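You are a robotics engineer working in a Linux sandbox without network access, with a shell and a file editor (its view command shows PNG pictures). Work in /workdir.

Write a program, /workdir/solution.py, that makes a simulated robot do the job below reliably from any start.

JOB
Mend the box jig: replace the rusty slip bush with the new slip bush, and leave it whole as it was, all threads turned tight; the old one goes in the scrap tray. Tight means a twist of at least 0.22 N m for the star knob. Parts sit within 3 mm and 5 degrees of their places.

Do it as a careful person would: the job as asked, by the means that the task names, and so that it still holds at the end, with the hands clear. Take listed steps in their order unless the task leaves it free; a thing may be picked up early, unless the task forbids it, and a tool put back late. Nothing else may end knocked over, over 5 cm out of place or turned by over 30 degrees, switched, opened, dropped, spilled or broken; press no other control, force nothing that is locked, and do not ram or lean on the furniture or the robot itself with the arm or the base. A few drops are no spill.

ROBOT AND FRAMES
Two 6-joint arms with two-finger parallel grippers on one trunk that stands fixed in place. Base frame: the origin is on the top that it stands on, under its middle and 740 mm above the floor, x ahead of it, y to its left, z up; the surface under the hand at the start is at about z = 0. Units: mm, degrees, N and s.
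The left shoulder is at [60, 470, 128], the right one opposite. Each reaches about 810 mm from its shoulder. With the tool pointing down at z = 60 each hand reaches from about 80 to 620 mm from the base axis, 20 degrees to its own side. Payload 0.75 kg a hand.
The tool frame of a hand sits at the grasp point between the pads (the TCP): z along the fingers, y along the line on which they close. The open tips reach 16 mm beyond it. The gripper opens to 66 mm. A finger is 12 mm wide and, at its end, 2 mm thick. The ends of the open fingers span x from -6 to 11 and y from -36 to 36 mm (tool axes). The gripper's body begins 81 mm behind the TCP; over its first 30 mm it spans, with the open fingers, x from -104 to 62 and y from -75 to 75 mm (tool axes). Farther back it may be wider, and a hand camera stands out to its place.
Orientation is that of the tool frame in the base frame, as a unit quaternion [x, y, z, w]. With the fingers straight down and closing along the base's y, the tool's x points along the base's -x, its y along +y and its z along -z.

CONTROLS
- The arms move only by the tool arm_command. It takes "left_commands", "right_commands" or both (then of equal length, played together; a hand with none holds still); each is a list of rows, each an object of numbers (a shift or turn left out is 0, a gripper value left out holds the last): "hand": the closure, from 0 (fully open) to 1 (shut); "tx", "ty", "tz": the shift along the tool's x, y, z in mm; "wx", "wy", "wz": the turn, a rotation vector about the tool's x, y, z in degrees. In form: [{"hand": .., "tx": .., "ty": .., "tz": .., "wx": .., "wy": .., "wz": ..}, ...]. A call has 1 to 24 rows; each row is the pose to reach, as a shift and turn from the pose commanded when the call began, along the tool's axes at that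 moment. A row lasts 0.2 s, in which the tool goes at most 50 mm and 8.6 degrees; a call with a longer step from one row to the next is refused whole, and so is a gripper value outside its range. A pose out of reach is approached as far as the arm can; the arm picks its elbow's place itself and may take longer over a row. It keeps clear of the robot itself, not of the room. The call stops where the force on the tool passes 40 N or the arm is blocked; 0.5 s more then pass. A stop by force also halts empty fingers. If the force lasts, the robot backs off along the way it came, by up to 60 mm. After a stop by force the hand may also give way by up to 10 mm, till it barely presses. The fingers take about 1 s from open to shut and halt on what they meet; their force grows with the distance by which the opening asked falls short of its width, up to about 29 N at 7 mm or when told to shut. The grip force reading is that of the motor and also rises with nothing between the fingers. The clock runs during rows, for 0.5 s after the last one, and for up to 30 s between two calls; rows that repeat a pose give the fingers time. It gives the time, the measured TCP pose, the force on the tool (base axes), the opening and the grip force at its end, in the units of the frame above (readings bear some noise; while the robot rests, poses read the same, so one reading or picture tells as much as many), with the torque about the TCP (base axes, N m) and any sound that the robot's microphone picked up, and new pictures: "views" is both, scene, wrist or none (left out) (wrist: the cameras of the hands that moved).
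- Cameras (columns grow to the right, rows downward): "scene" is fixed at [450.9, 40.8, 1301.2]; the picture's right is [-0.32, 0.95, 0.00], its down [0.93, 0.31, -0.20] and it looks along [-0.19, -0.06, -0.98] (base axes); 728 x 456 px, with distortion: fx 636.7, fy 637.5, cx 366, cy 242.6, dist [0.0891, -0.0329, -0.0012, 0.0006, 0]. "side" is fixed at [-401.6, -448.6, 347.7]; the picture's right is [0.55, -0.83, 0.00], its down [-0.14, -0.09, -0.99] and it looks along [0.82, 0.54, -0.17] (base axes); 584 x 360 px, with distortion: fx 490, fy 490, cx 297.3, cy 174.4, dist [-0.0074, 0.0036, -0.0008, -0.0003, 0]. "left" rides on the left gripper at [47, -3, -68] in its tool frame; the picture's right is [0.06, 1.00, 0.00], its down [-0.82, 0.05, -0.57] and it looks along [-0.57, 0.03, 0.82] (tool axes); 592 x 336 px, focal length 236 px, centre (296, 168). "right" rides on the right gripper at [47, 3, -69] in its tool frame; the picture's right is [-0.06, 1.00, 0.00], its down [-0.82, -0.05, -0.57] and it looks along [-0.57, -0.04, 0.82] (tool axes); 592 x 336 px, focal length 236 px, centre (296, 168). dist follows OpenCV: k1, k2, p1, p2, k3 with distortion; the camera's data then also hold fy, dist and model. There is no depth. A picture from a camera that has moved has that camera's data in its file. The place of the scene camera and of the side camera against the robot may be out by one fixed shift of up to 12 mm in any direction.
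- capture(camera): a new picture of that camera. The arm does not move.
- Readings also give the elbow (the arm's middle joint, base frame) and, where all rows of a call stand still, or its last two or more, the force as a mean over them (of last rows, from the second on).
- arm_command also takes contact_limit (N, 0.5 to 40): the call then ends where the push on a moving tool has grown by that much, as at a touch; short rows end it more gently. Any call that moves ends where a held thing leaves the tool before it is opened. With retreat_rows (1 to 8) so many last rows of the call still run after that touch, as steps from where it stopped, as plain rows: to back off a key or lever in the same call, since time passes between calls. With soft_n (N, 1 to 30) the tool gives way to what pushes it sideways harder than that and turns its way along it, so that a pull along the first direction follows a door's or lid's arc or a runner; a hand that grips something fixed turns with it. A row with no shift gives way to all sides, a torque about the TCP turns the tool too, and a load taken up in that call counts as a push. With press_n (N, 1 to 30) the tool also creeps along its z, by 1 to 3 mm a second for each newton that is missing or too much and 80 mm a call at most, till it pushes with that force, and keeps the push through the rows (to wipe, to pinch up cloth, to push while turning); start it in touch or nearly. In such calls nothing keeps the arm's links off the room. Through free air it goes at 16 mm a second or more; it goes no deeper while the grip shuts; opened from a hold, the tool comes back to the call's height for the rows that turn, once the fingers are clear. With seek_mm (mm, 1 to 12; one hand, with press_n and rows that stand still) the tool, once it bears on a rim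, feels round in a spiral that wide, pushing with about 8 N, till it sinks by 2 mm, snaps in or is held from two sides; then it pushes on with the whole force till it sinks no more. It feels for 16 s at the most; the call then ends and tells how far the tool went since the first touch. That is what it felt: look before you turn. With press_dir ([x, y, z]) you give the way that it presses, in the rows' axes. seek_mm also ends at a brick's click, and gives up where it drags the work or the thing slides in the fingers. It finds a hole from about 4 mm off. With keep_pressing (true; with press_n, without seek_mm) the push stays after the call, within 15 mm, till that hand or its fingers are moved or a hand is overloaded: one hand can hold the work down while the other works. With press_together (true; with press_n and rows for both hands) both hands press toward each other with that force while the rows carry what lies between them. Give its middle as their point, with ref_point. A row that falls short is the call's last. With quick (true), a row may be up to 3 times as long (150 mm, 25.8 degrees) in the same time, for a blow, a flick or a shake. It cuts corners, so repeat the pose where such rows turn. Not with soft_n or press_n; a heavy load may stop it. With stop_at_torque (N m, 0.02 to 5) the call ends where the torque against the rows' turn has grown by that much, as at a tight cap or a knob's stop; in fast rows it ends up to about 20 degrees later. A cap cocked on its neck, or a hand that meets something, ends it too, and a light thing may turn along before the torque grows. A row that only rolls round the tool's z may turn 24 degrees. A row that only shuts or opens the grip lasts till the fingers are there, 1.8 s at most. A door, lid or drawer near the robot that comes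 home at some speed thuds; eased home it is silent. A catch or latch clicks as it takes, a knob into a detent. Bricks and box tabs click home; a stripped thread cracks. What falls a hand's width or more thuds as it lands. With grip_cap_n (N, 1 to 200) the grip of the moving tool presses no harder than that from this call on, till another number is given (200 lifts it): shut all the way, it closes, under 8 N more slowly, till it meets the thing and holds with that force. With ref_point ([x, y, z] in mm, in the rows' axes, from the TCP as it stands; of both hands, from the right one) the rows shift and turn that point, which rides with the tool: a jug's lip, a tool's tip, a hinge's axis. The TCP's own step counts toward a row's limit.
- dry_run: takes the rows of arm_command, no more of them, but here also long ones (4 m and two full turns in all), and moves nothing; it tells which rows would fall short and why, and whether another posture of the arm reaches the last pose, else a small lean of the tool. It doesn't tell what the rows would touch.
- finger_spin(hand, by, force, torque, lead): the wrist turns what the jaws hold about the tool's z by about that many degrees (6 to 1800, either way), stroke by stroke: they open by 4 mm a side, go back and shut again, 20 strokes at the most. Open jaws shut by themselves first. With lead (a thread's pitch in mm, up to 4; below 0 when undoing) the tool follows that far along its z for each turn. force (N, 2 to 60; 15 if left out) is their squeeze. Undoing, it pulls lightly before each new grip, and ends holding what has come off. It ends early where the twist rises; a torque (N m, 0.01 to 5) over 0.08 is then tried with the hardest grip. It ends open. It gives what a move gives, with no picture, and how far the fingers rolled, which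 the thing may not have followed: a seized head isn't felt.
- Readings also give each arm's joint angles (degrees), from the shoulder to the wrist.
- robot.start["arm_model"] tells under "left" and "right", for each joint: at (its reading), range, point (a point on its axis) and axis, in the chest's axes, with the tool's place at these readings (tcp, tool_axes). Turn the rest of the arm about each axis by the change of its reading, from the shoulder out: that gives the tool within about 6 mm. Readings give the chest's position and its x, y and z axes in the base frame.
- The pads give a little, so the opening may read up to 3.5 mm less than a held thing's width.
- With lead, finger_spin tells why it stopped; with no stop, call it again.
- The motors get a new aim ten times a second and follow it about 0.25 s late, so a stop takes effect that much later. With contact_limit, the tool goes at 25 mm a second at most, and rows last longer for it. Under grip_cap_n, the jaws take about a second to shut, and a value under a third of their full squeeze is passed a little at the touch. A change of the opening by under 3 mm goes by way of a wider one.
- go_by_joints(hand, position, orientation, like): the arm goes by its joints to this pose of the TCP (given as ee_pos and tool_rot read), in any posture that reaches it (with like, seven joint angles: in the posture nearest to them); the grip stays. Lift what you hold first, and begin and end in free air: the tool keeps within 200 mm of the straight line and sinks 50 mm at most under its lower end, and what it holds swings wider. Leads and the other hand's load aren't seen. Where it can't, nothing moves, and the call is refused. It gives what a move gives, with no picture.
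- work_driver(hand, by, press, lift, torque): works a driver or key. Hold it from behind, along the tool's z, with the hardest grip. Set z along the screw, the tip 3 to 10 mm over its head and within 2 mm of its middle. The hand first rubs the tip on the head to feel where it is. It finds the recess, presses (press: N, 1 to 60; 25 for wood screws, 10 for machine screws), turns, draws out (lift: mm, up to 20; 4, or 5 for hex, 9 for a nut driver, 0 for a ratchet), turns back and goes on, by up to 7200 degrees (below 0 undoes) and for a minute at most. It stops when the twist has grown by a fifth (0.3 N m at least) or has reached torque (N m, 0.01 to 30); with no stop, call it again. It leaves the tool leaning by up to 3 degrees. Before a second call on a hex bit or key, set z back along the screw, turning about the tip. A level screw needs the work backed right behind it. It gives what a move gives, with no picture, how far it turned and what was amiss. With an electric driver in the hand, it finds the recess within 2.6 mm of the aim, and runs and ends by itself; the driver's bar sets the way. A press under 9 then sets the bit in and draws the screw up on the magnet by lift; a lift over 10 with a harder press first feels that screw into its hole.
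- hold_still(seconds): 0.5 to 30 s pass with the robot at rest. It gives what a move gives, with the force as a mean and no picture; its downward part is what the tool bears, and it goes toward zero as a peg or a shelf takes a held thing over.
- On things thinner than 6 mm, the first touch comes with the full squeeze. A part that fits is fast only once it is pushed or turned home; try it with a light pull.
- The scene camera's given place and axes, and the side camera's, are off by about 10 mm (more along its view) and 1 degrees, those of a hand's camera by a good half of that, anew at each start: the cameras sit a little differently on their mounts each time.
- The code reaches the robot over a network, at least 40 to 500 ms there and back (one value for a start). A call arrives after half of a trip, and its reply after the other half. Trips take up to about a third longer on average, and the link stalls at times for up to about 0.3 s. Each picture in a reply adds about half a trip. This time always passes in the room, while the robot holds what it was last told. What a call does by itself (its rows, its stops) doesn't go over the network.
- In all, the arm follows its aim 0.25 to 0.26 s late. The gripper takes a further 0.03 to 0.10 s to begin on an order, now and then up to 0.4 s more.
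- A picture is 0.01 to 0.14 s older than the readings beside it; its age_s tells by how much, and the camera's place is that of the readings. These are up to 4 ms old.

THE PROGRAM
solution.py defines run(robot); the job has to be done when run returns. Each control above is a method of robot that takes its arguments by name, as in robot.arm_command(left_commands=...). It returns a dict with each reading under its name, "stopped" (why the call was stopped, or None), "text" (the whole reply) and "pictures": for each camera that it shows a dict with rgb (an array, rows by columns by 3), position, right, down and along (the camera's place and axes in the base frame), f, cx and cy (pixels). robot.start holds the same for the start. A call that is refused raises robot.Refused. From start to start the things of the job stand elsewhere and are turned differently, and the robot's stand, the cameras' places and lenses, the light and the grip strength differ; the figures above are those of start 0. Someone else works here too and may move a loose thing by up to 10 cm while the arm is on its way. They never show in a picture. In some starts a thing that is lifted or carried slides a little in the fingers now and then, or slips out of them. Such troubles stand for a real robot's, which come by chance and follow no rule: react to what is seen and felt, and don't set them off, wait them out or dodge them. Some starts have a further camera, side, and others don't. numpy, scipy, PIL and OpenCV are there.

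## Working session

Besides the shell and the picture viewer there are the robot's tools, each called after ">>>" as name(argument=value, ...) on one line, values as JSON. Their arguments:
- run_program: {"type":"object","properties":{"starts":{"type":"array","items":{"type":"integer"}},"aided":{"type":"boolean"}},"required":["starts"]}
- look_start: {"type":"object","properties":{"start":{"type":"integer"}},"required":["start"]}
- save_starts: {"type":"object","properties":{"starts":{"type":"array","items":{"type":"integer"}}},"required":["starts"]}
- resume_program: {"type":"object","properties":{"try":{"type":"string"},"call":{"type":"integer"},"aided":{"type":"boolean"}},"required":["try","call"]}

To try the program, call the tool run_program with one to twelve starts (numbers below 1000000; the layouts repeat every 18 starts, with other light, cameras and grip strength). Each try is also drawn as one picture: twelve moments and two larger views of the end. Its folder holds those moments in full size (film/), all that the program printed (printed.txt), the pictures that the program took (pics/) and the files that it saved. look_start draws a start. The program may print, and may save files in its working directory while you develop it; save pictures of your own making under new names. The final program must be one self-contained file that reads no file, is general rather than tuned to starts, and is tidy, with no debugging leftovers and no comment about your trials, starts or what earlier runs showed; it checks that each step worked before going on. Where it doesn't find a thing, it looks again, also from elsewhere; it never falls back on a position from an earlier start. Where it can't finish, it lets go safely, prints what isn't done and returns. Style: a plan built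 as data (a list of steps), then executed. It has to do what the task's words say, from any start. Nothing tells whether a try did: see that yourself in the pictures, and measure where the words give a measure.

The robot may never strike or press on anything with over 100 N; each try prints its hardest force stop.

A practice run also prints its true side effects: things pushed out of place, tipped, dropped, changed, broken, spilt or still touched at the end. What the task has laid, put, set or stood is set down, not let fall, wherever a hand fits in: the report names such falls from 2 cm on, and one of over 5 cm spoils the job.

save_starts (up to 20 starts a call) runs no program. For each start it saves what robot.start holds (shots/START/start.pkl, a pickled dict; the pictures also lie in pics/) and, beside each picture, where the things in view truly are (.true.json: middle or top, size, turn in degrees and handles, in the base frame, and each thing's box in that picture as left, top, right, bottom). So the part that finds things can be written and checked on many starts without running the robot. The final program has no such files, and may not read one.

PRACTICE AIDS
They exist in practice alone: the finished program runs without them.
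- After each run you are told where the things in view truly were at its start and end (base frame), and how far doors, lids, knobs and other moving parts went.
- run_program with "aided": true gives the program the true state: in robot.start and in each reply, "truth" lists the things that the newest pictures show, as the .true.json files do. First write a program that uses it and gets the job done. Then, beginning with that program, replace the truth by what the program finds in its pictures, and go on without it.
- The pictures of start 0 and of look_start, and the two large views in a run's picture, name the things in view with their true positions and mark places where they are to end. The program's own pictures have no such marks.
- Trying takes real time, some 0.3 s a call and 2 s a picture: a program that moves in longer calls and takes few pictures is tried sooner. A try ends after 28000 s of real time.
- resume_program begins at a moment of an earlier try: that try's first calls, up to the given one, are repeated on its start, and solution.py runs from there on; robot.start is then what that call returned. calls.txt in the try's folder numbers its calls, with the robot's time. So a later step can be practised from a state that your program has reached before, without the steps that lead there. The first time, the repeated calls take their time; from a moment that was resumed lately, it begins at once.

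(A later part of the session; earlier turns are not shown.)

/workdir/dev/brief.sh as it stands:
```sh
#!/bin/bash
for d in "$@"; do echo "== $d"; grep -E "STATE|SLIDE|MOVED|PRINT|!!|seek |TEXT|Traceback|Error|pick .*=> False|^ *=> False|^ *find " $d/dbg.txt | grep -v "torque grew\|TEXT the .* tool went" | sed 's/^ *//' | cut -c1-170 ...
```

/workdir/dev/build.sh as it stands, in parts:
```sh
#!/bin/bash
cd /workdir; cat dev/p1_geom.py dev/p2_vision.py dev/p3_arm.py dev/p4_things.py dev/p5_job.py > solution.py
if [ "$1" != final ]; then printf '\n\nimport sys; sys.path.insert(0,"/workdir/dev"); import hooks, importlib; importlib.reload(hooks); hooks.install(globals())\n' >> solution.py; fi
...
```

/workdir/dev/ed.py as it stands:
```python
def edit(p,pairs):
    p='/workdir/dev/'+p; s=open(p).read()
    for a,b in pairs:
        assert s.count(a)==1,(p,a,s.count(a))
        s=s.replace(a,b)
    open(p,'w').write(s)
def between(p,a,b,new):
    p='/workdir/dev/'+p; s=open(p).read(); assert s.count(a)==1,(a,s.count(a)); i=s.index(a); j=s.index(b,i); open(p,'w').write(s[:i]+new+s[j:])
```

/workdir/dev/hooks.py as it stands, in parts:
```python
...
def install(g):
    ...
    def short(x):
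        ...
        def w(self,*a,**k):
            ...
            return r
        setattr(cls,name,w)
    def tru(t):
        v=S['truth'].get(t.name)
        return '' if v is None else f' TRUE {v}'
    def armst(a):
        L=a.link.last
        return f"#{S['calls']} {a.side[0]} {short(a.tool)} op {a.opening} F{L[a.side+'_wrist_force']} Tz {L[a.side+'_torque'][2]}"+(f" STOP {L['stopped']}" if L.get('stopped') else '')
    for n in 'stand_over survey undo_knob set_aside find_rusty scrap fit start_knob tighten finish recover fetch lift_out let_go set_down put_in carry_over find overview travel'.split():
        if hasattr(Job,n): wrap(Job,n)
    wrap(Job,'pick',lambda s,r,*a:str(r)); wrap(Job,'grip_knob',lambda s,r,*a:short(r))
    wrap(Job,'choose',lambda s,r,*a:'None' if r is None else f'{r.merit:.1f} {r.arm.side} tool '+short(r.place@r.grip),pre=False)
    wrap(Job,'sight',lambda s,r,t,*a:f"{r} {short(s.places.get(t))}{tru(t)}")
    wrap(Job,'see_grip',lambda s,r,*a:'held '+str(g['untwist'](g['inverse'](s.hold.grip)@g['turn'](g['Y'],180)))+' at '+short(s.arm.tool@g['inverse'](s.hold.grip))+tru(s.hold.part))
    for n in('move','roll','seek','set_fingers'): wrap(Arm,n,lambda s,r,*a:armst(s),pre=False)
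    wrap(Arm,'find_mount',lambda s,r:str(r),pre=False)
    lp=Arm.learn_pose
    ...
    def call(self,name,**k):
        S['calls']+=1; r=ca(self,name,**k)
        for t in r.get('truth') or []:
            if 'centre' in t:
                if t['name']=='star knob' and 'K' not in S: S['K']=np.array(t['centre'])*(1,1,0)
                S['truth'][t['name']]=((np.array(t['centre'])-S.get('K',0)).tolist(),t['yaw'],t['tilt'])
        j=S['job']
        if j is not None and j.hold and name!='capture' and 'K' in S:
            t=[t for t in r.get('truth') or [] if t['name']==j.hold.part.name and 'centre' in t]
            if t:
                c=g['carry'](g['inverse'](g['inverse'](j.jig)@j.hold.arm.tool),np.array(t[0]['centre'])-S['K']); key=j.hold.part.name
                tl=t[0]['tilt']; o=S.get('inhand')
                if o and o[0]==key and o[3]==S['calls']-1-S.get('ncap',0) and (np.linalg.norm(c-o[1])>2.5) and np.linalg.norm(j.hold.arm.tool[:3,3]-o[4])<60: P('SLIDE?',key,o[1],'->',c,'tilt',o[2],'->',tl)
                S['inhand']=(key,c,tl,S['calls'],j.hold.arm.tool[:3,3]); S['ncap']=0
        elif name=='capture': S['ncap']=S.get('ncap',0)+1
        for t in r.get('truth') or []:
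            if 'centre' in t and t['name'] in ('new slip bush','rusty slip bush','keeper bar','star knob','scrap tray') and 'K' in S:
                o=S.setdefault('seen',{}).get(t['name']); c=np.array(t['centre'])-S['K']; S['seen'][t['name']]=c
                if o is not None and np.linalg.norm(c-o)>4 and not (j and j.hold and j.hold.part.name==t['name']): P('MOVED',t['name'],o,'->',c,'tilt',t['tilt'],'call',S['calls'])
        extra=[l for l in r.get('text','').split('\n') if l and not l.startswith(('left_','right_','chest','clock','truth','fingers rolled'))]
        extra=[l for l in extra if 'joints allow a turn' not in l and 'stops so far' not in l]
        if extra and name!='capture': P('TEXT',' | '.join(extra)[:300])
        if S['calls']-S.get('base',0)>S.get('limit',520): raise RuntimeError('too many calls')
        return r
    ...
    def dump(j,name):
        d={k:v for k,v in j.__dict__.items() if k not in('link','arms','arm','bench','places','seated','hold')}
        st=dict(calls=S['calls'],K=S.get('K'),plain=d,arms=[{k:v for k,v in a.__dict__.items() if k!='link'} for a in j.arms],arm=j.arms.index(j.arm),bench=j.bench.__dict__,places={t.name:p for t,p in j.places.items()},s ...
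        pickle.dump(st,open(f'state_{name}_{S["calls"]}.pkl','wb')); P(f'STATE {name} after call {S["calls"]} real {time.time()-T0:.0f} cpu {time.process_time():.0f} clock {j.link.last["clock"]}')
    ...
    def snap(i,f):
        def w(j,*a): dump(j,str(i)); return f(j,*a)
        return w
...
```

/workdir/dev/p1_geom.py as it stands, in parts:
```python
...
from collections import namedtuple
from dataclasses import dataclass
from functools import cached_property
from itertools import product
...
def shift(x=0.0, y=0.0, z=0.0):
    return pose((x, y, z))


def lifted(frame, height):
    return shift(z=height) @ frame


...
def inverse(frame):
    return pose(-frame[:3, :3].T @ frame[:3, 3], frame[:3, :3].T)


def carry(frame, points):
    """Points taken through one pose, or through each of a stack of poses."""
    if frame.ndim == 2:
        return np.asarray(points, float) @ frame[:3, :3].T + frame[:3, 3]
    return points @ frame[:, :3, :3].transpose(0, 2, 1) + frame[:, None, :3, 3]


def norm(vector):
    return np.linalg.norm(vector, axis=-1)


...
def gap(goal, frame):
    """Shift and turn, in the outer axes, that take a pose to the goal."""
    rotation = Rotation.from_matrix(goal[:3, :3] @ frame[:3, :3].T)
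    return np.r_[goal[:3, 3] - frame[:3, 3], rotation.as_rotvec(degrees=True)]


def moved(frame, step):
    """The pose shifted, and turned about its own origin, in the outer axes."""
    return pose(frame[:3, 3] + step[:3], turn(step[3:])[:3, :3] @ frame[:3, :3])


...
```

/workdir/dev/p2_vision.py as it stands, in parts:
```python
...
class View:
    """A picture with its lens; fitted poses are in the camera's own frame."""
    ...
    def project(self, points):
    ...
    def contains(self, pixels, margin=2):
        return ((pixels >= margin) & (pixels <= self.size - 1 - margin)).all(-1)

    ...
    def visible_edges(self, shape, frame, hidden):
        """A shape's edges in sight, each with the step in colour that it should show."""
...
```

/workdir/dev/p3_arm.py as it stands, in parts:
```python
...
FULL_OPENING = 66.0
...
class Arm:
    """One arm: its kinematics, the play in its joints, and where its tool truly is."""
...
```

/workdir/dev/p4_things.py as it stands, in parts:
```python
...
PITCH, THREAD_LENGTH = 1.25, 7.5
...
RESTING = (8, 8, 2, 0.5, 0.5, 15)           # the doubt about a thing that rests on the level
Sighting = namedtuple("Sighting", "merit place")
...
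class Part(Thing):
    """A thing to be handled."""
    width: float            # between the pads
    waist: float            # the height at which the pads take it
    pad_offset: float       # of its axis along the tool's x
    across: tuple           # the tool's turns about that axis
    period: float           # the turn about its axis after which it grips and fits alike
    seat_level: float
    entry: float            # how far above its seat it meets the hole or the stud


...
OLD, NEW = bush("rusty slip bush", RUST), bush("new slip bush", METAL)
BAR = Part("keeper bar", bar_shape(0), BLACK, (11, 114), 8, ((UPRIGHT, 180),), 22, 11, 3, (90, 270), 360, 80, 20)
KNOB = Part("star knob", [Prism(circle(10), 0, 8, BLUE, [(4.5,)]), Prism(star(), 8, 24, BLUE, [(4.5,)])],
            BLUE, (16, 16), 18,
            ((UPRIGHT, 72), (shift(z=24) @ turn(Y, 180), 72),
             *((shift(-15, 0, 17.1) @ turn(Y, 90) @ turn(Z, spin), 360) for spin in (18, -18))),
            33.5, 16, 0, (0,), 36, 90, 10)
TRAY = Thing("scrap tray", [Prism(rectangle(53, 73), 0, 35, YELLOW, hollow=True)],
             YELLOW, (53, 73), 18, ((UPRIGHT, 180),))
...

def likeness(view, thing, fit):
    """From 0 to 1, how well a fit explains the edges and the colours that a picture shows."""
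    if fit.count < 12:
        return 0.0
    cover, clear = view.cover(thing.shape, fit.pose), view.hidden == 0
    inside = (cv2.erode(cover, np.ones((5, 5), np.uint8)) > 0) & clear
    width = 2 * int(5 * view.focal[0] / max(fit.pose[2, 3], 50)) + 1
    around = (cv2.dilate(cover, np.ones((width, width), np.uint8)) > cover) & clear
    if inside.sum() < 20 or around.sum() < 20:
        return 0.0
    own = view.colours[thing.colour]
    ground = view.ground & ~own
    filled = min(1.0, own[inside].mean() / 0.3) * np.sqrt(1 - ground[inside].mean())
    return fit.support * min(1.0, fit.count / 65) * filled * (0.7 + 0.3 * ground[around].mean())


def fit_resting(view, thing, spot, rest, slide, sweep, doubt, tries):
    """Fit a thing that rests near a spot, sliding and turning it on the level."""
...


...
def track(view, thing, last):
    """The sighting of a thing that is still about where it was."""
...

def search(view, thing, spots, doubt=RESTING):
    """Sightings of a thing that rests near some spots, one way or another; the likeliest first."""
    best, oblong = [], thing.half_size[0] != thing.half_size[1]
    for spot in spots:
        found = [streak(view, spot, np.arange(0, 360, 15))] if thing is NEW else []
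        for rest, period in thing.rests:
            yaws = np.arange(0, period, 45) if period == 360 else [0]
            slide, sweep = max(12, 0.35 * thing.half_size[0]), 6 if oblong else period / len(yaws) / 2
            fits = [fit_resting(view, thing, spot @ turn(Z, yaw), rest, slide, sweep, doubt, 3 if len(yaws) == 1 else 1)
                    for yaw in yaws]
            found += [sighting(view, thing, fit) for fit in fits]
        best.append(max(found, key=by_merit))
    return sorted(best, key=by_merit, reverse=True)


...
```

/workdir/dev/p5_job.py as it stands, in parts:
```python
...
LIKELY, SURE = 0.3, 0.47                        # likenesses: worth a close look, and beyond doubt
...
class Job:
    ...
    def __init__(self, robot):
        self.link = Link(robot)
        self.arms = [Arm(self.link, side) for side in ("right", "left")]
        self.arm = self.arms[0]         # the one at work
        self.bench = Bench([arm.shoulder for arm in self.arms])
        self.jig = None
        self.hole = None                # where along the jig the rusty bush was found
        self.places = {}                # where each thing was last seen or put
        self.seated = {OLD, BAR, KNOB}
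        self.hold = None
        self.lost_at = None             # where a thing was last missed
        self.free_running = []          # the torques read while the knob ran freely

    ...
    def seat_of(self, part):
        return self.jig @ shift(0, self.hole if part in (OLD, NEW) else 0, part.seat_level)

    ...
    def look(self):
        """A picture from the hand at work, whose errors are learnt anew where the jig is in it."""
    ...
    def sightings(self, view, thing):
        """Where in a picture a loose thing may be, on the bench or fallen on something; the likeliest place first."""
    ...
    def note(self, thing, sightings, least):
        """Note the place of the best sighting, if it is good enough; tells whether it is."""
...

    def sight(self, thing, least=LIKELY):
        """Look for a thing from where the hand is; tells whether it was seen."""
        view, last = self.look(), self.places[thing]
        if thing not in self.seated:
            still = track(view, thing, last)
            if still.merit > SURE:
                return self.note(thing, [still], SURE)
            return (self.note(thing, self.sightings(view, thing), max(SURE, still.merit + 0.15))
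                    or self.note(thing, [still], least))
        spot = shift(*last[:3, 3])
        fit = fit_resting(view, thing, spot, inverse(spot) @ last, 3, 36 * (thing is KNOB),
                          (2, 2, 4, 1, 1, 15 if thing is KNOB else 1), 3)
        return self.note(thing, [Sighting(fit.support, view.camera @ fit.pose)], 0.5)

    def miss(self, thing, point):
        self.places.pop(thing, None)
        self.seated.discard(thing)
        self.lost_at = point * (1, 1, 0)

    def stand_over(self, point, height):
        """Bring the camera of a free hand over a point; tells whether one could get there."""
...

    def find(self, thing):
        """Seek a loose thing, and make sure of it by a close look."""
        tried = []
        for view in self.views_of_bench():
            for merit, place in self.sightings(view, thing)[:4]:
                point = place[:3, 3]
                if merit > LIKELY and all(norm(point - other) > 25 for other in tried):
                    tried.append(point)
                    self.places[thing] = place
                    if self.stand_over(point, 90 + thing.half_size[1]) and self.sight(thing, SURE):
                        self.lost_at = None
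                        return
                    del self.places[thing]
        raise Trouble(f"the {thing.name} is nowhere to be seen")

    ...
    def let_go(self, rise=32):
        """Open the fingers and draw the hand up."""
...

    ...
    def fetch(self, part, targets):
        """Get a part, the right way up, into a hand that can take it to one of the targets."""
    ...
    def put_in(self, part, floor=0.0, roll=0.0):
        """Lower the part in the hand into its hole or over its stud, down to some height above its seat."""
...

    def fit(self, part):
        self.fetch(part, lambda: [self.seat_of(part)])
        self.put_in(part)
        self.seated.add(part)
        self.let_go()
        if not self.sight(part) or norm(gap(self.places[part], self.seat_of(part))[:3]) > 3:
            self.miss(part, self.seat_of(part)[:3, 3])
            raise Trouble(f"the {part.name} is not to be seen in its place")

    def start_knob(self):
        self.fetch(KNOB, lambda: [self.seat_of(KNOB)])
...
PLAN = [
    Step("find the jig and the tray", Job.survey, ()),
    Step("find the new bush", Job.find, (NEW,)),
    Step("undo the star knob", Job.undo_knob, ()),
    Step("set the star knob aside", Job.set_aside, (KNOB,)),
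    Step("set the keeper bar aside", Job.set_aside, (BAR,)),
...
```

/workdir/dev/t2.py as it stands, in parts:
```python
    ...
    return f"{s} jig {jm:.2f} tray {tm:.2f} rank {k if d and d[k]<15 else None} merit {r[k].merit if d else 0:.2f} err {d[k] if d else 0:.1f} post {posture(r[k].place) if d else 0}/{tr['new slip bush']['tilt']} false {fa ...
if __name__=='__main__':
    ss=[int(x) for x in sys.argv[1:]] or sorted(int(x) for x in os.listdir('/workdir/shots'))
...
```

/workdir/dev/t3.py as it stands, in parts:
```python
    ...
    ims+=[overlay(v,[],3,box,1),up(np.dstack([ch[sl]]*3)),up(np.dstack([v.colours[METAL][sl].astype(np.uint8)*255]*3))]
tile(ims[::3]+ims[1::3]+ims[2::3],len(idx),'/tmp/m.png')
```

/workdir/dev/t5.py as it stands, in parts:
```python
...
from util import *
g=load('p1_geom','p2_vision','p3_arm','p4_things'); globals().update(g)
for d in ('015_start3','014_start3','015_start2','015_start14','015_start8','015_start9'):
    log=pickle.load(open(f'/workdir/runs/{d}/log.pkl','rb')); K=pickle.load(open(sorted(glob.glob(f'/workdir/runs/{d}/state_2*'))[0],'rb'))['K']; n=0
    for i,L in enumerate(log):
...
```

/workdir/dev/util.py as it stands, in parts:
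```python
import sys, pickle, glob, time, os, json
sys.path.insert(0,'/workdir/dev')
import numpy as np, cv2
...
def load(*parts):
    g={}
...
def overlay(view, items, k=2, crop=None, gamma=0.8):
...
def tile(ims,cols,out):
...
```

View /tmp/m23.png

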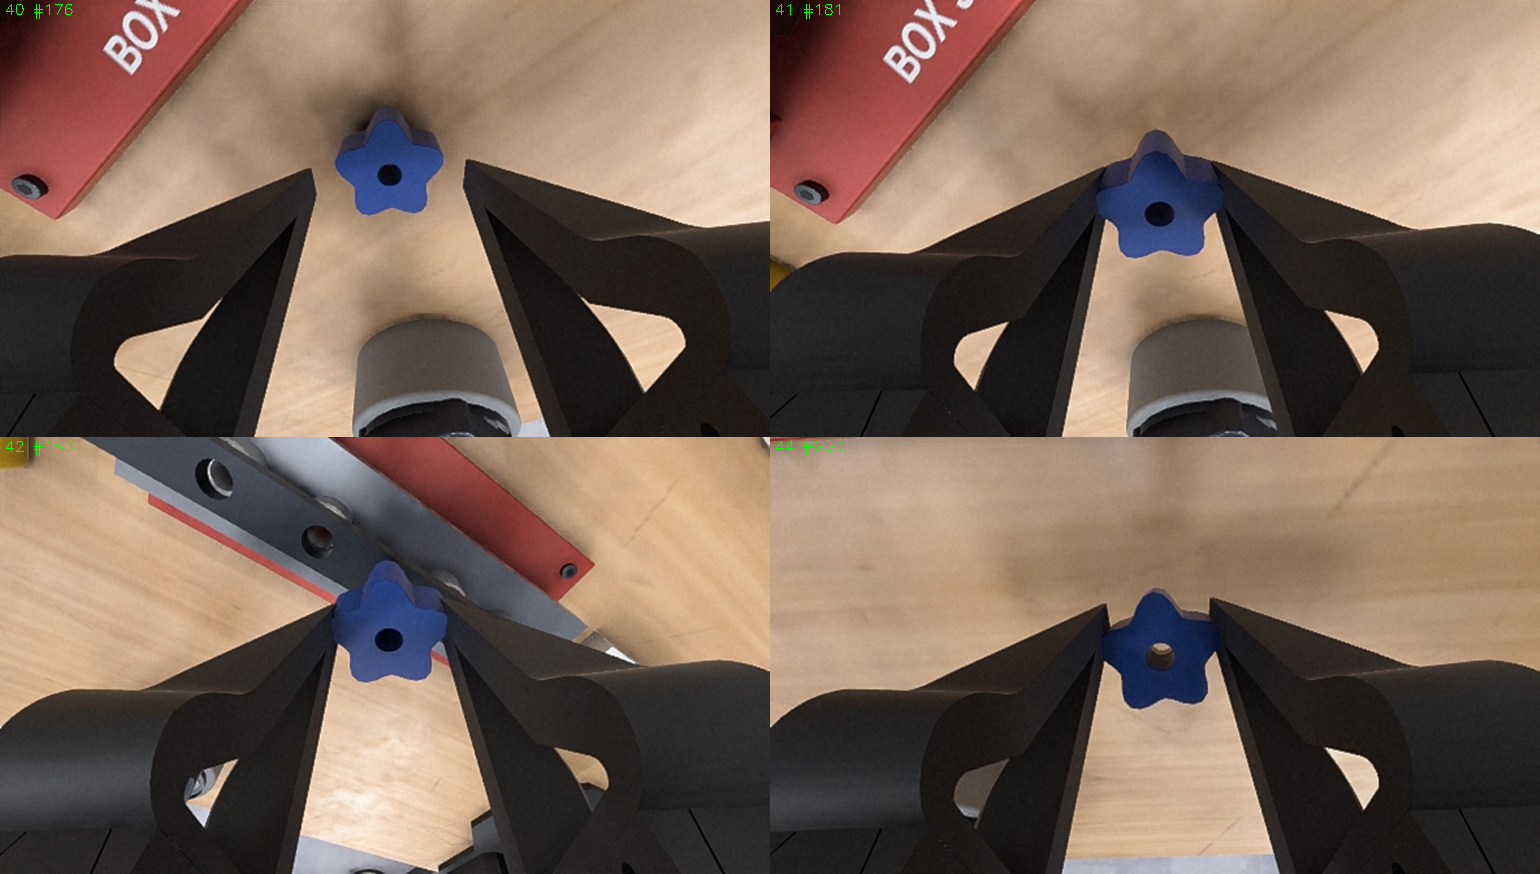

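View /tmp/m19.png

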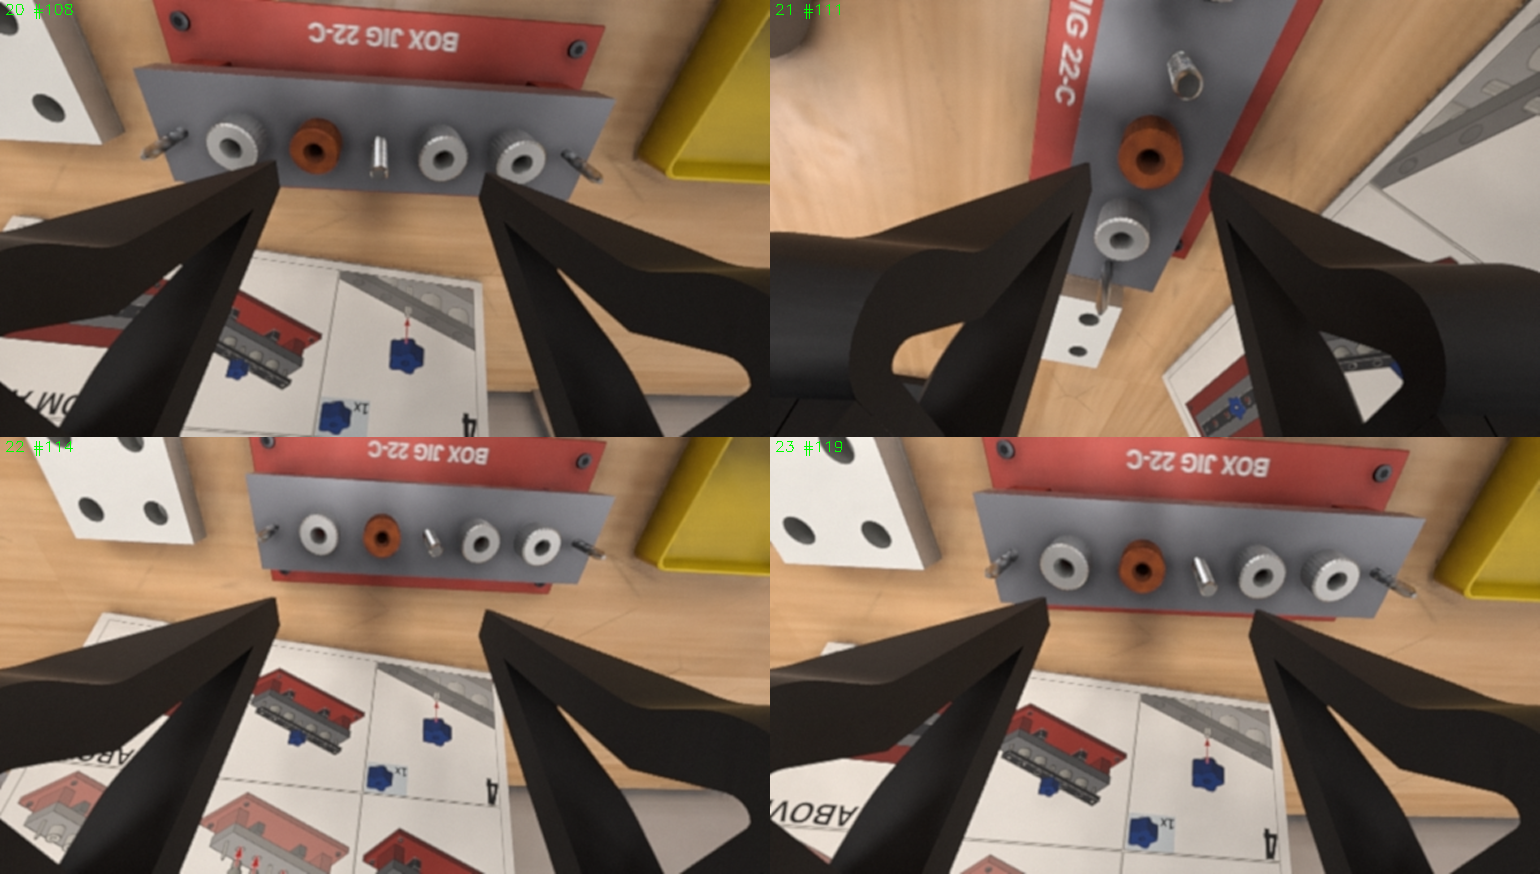

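```bash
cd /workdir/dev; cat > t6.py <<'E'
import sys; sys.path.insert(0,'/workdir/dev')
from util import *
g=load('p1_geom','p2_vision','p3_arm','p4_things'); globals().update(g)
from dataclasses import replace
from multiprocessing import Pool
parts={p.name:p for p in (OLD,NEW,BAR,KNOB)}
def one(d):
    out=[]
    for i,e in enumerate(pickle.load(open(d+'/log.pkl','rb'))):
        if e['mount'] is None or e['hold'] or i<3: continue
        v=View(e['pic']); v.camera=e['camera']; v.hidden=e['hidden']
        for n,p in parts.items():
            if p in (OLD,NEW) and (e['hole'] is None or 'keeper bar' in e['seated']): continue
            if p is BAR and 'star knob' in e['seated']: continue
            seat=e['J']@shift(0,e['hole'] if p in(OLD,NEW) else 0,p.seat_level)
            if p is KNOB: seat=e['places'][n] if n in e['seated'] else lifted(seat,7.5)
            dist=norm(seat[:3,3]-v.camera[:3,3])
            if dist>230 or not v.contains(v.project(carry(inverse(v.camera),seat[:3,3])),40): continue
            shown=replace(p,shape=[q for q in p.shape if p.seat_level+q.low>=62])
            spot=shift(*seat[:3,3])
            f=fit_resting(v,shown,spot,inverse(spot)@seat,3,36*(p is KNOB),(2,2,4,1,1,15 if p is KNOB else 1),3)
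            out.append((n,n in e['seated'],f.support,f.count,likeness(v,shown,f),dist,norm(gap(v.camera@f.pose,seat)[:3]),d,i))
    return out
if __name__=='__main__':
    cv2.setNumThreads(1)
    with Pool(2) as p: R=sum(p.map(one,sorted(glob.glob('/workdir/runs/01[56]_*'))),[])
    for n in parts:
        for s in (True,False):
            r=[x for x in R if x[0]==n and x[1]==s]
            if not r: continue
            A=np.array([x[2:7] for x in r]); print(n,s,len(r)); print('  pct 0/10/50/90/100'); 
            for k,nm in enumerate(['support','count','likeness','dist','gap']): print('   ',nm,np.percentile(A[:,k],[0,10,50,90,100]))
            r.sort(key=lambda x:x[4],reverse=not s); print('   worst',[(x[7][-11:],x[8],round(float(x[2]),2),round(float(x[4]),2),int(x[5])) for x in r[:4]])
E
python t6.py
```

```text
rusty slip bush True 18
  pct 0/10/50/90/100
    support [0.5  0.56 0.7  0.79 0.87]
    count [54.  57.5 75.5 86.7 94. ]
    likeness [0.28 0.33 0.46 0.52 0.58]
    dist [128.88 134.13 146.43 154.21 159.19]
    gap [0.74 1.21 1.78 4.15 4.47]
   worst [('016_start19', 21, 0.5, 0.28, 149), ('016_start21', 19, 0.61, 0.32, 159), ('/015_start9', 21, 0.55, 0.33, 154), ('/015_start8', 21, 0.57, 0.35, 153)]
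rusty slip bush False 44
  pct 0/10/50/90/100
    support [0.   0.   0.33 0.52 0.75]
    count [ 0.   0.  24.  51.4 80. ]
    likeness [0.  0.  0.  0.2 0.5]
    dist [132.26 146.95 179.92 212.18 226.89]
    gap [0.13 0.49 2.97 4.49 8.83]
   worst [('016_start19', 76, 0.75, 0.5, 161), ('016_start19', 57, 0.64, 0.4, 195), ('016_start19', 40, 0.62, 0.38, 197), ('016_start19', 74, 0.59, 0.36, 197)]
new slip bush True 21
  pct 0/10/50/90/100
    support [0.   0.   0.74 0.81 0.85]
    count [ 0.  0. 79. 87. 91.]
    likeness [0.   0.   0.51 0.55 0.59]
    dist [132.26 145.93 152.84 205.02 223.84]
    gap [0.63 0.76 1.22 4.24 4.24]
   worst [('/015_start3', 119, 0.0, 0.0, 214), ('016_start18', 31, 0.0, 0.0, 197), ('016_start21', 36, 0.0, 0.0, 223), ('016_start21', 37, 0.0, 0.0, 205)]
new slip bush False 41
  pct 0/10/50/90/100
    support [0.   0.   0.66 0.81 0.89]
    count [ 0.  0. 63. 88. 95.]
    likeness [0.   0.   0.01 0.07 0.09]
    dist [128.88 137.93 163.81 206.85 226.89]
    gap [0.7  1.27 2.97 4.35 6.7 ]
   worst [('016_start16', 29, 0.62, 0.09, 201), ('/015_start9', 29, 0.37, 0.08, 184), ('016_start16', 28, 0.27, 0.07, 220), ('/015_start8', 28, 0.33, 0.07, 201)]
keeper bar True 43
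  pct 0/10/50/90/100
    support [0.   0.41 0.86 0.89 0.91]
    count [  0.  26. 200. 209. 213.]
    likeness [0.   0.17 0.63 0.66 0.67]
    dist [113.85 124.19 133.69 215.   228.41]
    gap [0.38 0.54 0.97 1.9  7.28]
   worst [('/015_start8', 38, 0.0, 0.0, 222), ('016_start13', 13, 0.05, 0.0, 201), ('016_start15', 38, 0.25, 0.06, 212), ('/015_start9', 38, 0.38, 0.1, 215)]
keeper bar False 78
  pct 0/10/50/90/100
    support [0.05 0.18 0.24 0.29 0.44]
    count [  4.   32.   70.  107.3 128. ]
    likeness [0.   0.06 0.14 0.21 0.27]
    dist [100.18 112.   149.82 208.54 229.07]
    gap [0.2  0.78 3.17 4.77 6.64]
   worst [('/015_start9', 28, 0.44, 0.27, 213), ('016_start19', 41, 0.3, 0.23, 204), ('016_start18', 18, 0.29, 0.22, 159), ('016_start25', 28, 0.31, 0.22, 205)]
star knob True 283
  pct 0/10/50/90/100
    support [0.18 0.63 0.7  0.76 0.86]
    count [ 22.  76.  84.  91. 103.]
    likeness [0.05 0.5  0.57 0.63 0.67]
    dist [ 88.46 101.42 110.   129.05 221.19]
    gap [0.02 0.18 0.47 1.33 5.12]
   worst [('/015_start6', 4, 0.18, 0.05, 215), ('016_start19', 4, 0.19, 0.05, 221), ('015_start14', 4, 0.2, 0.06, 216), ('016_start25', 4, 0.6, 0.46, 116)]
star knob False 114
  pct 0/10/50/90/100
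    support [0.06 0.13 0.17 0.24 0.33]
    count [ 3.  13.  17.5 28.  37. ]
    likeness [0. 0. 0. 0. 0.]
    dist [ 76.92  98.25 119.66 195.84 224.73]
    gap [0.34 2.81 4.45 5.62 7.29]
   worst [('015_start14', 16, 0.17, 0.0, 111), ('015_start14', 20, 0.2, 0.0, 138), ('015_start14', 21, 0.22, 0.0, 116), ('015_start14', 35, 0.13, 0.0, 92)]
```

```bash
cd /workdir/dev; cat > t7.py <<'E'
import sys; sys.path.insert(0,'/workdir/dev')
from util import *
g=load('p1_geom','p2_vision','p3_arm','p4_things'); globals().update(g)
from dataclasses import replace
ims=[]
for d in sorted(glob.glob('/workdir/runs/016_*')):
    L=pickle.load(open(d+'/log.pkl','rb'))
    for p in (OLD,NEW):
        c=[(norm((e['J']@shift(0,e['hole'],44))[:3,3]-e['camera'][:3,3]),i) for i,e in enumerate(L) if e['hole'] and p.name in e['seated'] and 'keeper bar' not in e['seated'] and not e['hold']]
        if not c: continue
        e=L[min(c)[1]]; v=View(e['pic']); v.camera=e['camera']; v.hidden=e['hidden']; seat=e['J']@shift(0,e['hole'],44)
        shown=replace(p,shape=p.shape[1:]); spot=shift(*seat[:3,3])
        f=fit_resting(v,shown,spot,inverse(spot)@seat,3,0,(2,2,4,1,1,1),3)
        f2=fit_resting(v,shown,spot,inverse(spot)@seat,3,0,(2,2,.5,.3,.3,1),3)
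        print(d[-7:],p.name[:4],gap(v.camera@f.pose,seat)[:3],round(f.support,2),gap(v.camera@f2.pose,seat)[:3],round(f2.support,2),round(likeness(v,shown,f2),2))
        fr=inverse(v.camera)@seat; c=v.project(carry(fr,(0,0,28))).astype(int)
        ims.append(overlay(v,[(fr,v.visible_edges(shown.shape,fr,v.hidden))],4,(c[0]-32,c[1]-36,c[0]+32,c[1]+36)))
tile(ims,6,'/tmp/m.png')
E
python t7.py
```

```text
start11 rust [-0.19 -1.25 -0.13] 0.66 [-0.18 -1.38 -0.03] 0.65 0.39
start11 new  [-0.04 -0.71 -0.87] 0.72 [-0.03 -0.96 -0.31] 0.71 0.49
start13 rust [1.69 1.08 3.84] 0.72 [1.78 0.41 0.33] 0.58 0.38
start13 new  [-0.09 -0.68  1.7 ] 0.71 [-0.08 -0.24  0.21] 0.77 0.54
start15 rust [ 2.3  -0.21  3.82] 0.63 [ 2.51 -0.    0.25] 0.58 0.38
start15 new  [0.53 0.15 1.5 ] 0.7 [0.56 0.41 0.2 ] 0.68 0.47
start16 rust [-0.68  0.15  1.36] 0.58 [-0.58  0.02  0.32] 0.61 0.41
start16 new  [-0.18 -0.04  0.86] 0.78 [-0.05 -0.17  0.29] 0.76 0.53
start18 rust [-0.33 -0.51  0.41] 0.75 [-0.48 -0.5   0.12] 0.75 0.49
start18 new  [0.46 0.07 1.05] 0.79 [0.47 0.07 0.19] 0.8 0.56
start19 rust [ 0.45 -0.12  1.64] 0.5 [ 0.57 -0.46  0.29] 0.48 0.26
start20 rust [ 0.61 -0.89  0.63] 0.68 [ 0.67 -0.92  0.18] 0.68 0.42
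start20 new  [0.19 0.16 0.98] 0.85 [0.14 0.12 0.21] 0.83 0.58
start21 rust [ 1.16 -0.84 -0.04] 0.61 [ 1.27 -0.62 -0.02] 0.61 0.32
start21 new  [-0.67  0.12  0.24] 0.73 [-0.7  -0.04  0.07] 0.72 0.5
start22 rust [ 0.88 -0.79  2.56] 0.72 [ 1.07 -0.72  0.61] 0.68 0.45
start22 new  [ 0.1  -0.76  1.22] 0.7 [ 0.06 -0.51  0.02] 0.69 0.48
start23 rust [ 1.4  -0.77  3.74] 0.76 [ 1.58 -0.75  0.37] 0.61 0.41
start23 new  [-0.08 -0.06  0.62] 0.74 [-0.15 -0.08  0.05] 0.75 0.52
start25 rust [ 0.13 -0.44  1.44] 0.74 [ 0.24 -0.49  0.35] 0.69 0.45
start25 new  [0.05 0.   1.7 ] 0.79 [0.3  0.24 0.22] 0.76 0.53
start26 rust [0.86 0.75 1.47] 0.65 [0.85 0.54 0.43] 0.59 0.39
start26 new  [ 0.42 -0.13  0.62] 0.75 [ 0.46 -0.16  0.14] 0.75 0.52
```

View /tmp/m.png

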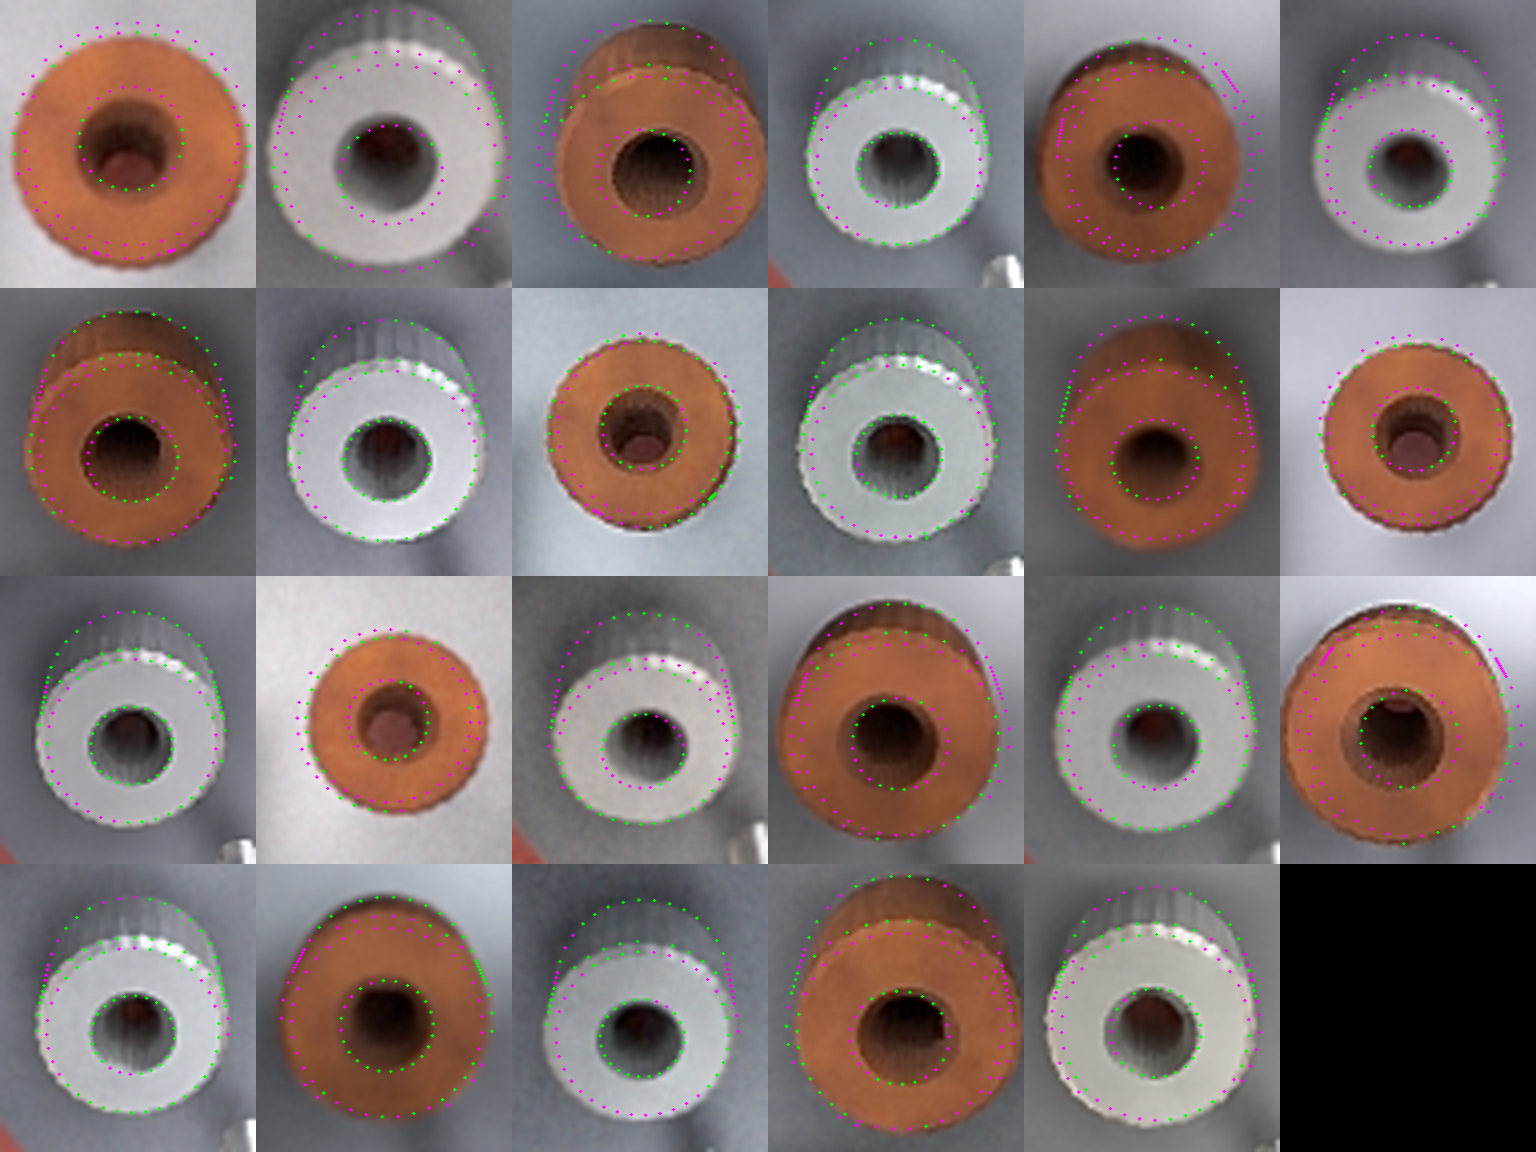

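```bash
cd /workdir/dev; python - <<'E'
from ed import *
edit('p1_geom.py',[("from dataclasses import dataclass\n","from dataclasses import dataclass, replace\n")])
edit('p4_things.py',[
("33.5, 16, 0, (0,), 36, 90, 10)","33.5, 16, 0, (0, 36), 72, 90, 10)"),
("    period: float           # the turn about its axis after which it grips and fits alike\n","    period: float           # the turn about its axis that makes no difference\n"),
('''def search(view, thing, spots, doubt=RESTING):''','''def track_seated(view, part, last):
    """The sighting of a part on the jig, by as much of it as stands above the plate."""
    shown = replace(part, shape=[prism for prism in part.shape if part.seat_level + prism.low >= 62])
    spot, sweep = shift(*last[:3, 3]), 36 * (part is KNOB)
    fit = fit_resting(view, shown, spot, inverse(spot) @ last, 3, sweep, (2, 2, 4, 1, 1, 15 if sweep else 1), 3)
    return Sighting(fit.support * (likeness(view, shown, fit) > 0.2), view.camera @ fit.pose)


def search(view, thing, spots, doubt=RESTING):'''),
])
between('p5_job.py','''        if thing not in self.seated:
            still = track''','''    def miss(''','''        if thing in self.seated:
            return self.note(thing, [track_seated(view, thing, last)], 0.42)
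        still = track(view, thing, last)
        if still.merit > SURE:
            return self.note(thing, [still], SURE)
        return (self.note(thing, self.sightings(view, thing), max(SURE, still.merit + 0.15))
                or self.note(thing, [still], least))

''')
edit('p5_job.py',[
('''    def find(self, thing):
        """Seek a loose thing, and make sure of it by a close look."""
        tried = []
''','''    def fell_back(self, part):
        """Tells whether a part that was lost over its seat has dropped into it."""
        seat = lifted(self.seat_of(part), THREAD_LENGTH * (part is KNOB))
        if norm(self.lost_at[:2] - seat[:2, 3]) > 30 or not self.stand_over(seat[:3, 3], part.waist + 50):
            return False
        self.places[part] = seat
        self.seated.add(part)
        if not self.sight(part) or norm(gap(self.places[part], seat)[:3]) > 5:
            self.miss(part, self.lost_at)
        return part in self.seated

    def find(self, thing):
        """Seek a loose thing, and make sure of it by a close look."""
        if thing is not TRAY and self.hole and self.lost_at is not None and self.fell_back(thing):
            return
        tried = []
'''),
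('''    def fit(self, part):
        self.fetch(part, lambda: [self.seat_of(part)])
        self.put_in(part)
        self.seated.add(part)
        self.let_go()
        if not self.sight(part) or norm(gap(self.places[part], self.seat_of(part))[:3]) > 3:
''','''    def fit(self, part):
        if part not in self.places:
            self.find(part)
        if part not in self.seated:
            self.fetch(part, lambda: [self.seat_of(part)])
            self.put_in(part)
            self.seated.add(part)
            self.let_go()
        if not self.sight(part) or norm(gap(self.places[part], self.seat_of(part))[:3]) > 3:
'''),
])
edit('p5_job.py',[("if thing is not TRAY and self.hole and self.lost_at is not None and self.fell_back(thing):","if thing is not TRAY and self.lost_at is not None and self.fell_back(thing):"),
("        return self.jig @ shift(0, self.hole if part in (OLD, NEW) else 0, part.seat_level)","        return self.jig @ shift(0, self.hole if part in (OLD, NEW) else 0, part.seat_level)"),
("        self.hole = None                # where along the jig the rusty bush was found","        self.hole = 0.0                 # where along the jig the rusty bush was found"),
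])
E
cat > xdrop.py <<'E'


# dev: forced drops
import random, zlib
_D = dict(rng=None, todo=None, went=0.0, part=None, n={})
DROP_STEPS = dict(p=1.0)
_send = Arm.send
def _send_drop(self, aims, **options):
    job = S['job']
    if _D['rng'] is None:
        _D['rng'] = random.Random(zlib.crc32(str(self.link.robot.start['left_ee_pos']).encode()) + 1)
    if not job or not job.hold or job.hold.arm is not self or self.closure < 0.99:
        _D['part'] = None
        return _send(self, aims, **options)
    key = (S.get('step'), job.hold.part.name)
    if _D['part'] is None:
        _D['part'], _D['went'] = key, 0.0
        _D['todo'] = None if key in _D['n'] else _D['rng'].uniform(15, 230)
    last = self.aim
    if _D['todo'] is not None:
        for i, aim in enumerate(aims):
            d = norm(aim[:3, 3] - last[:3, 3])
            if _D['went'] + d > _D['todo']:
                mid = moved(last, gap(aim, last) * (_D['todo'] - _D['went']) / d)
                _send(self, list(aims[:i]) + [mid])
                _D['n'][key], _D['todo'] = 1, None
                DBG('DROP', key, 'at', short(self.tool @ inverse(job.hold.grip)))
                self.closure = float(1 - (self.opening + 6) / FULL_OPENING); _send(self, [self.aim] * 3)
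                self.closure = 1.0; _send(self, [self.aim] * 2)
                self.link.call('capture', camera='scene')
                DBG('LANDED', S['truth'].get(job.hold.part.name), 'opening', self.opening)
                self.aim = None
                return False
            _D['went'] += d; last = aim
    return _send(self, aims, **options)
Arm.send = _send_drop
del PLAN[-2]
E
python - <<'E'
from ed import *
edit('hooks.py',[("        def w(j,*a): dump(j,str(i)); return f(j,*a)","        def w(j,*a): dump(j,str(i)); S['step']=i; return f(j,*a)"),("S.get('limit',520)","S.get('limit',700)"),
("let_go set_down put_in carry_over find overview travel'","let_go set_down put_in carry_over find overview travel fell_back'")])
edit('brief.sh',[("STATE|SLIDE","STATE|DROP|LANDED|SLIDE")])
E
./build.sh dev xdrop.py
```

```text
built
```

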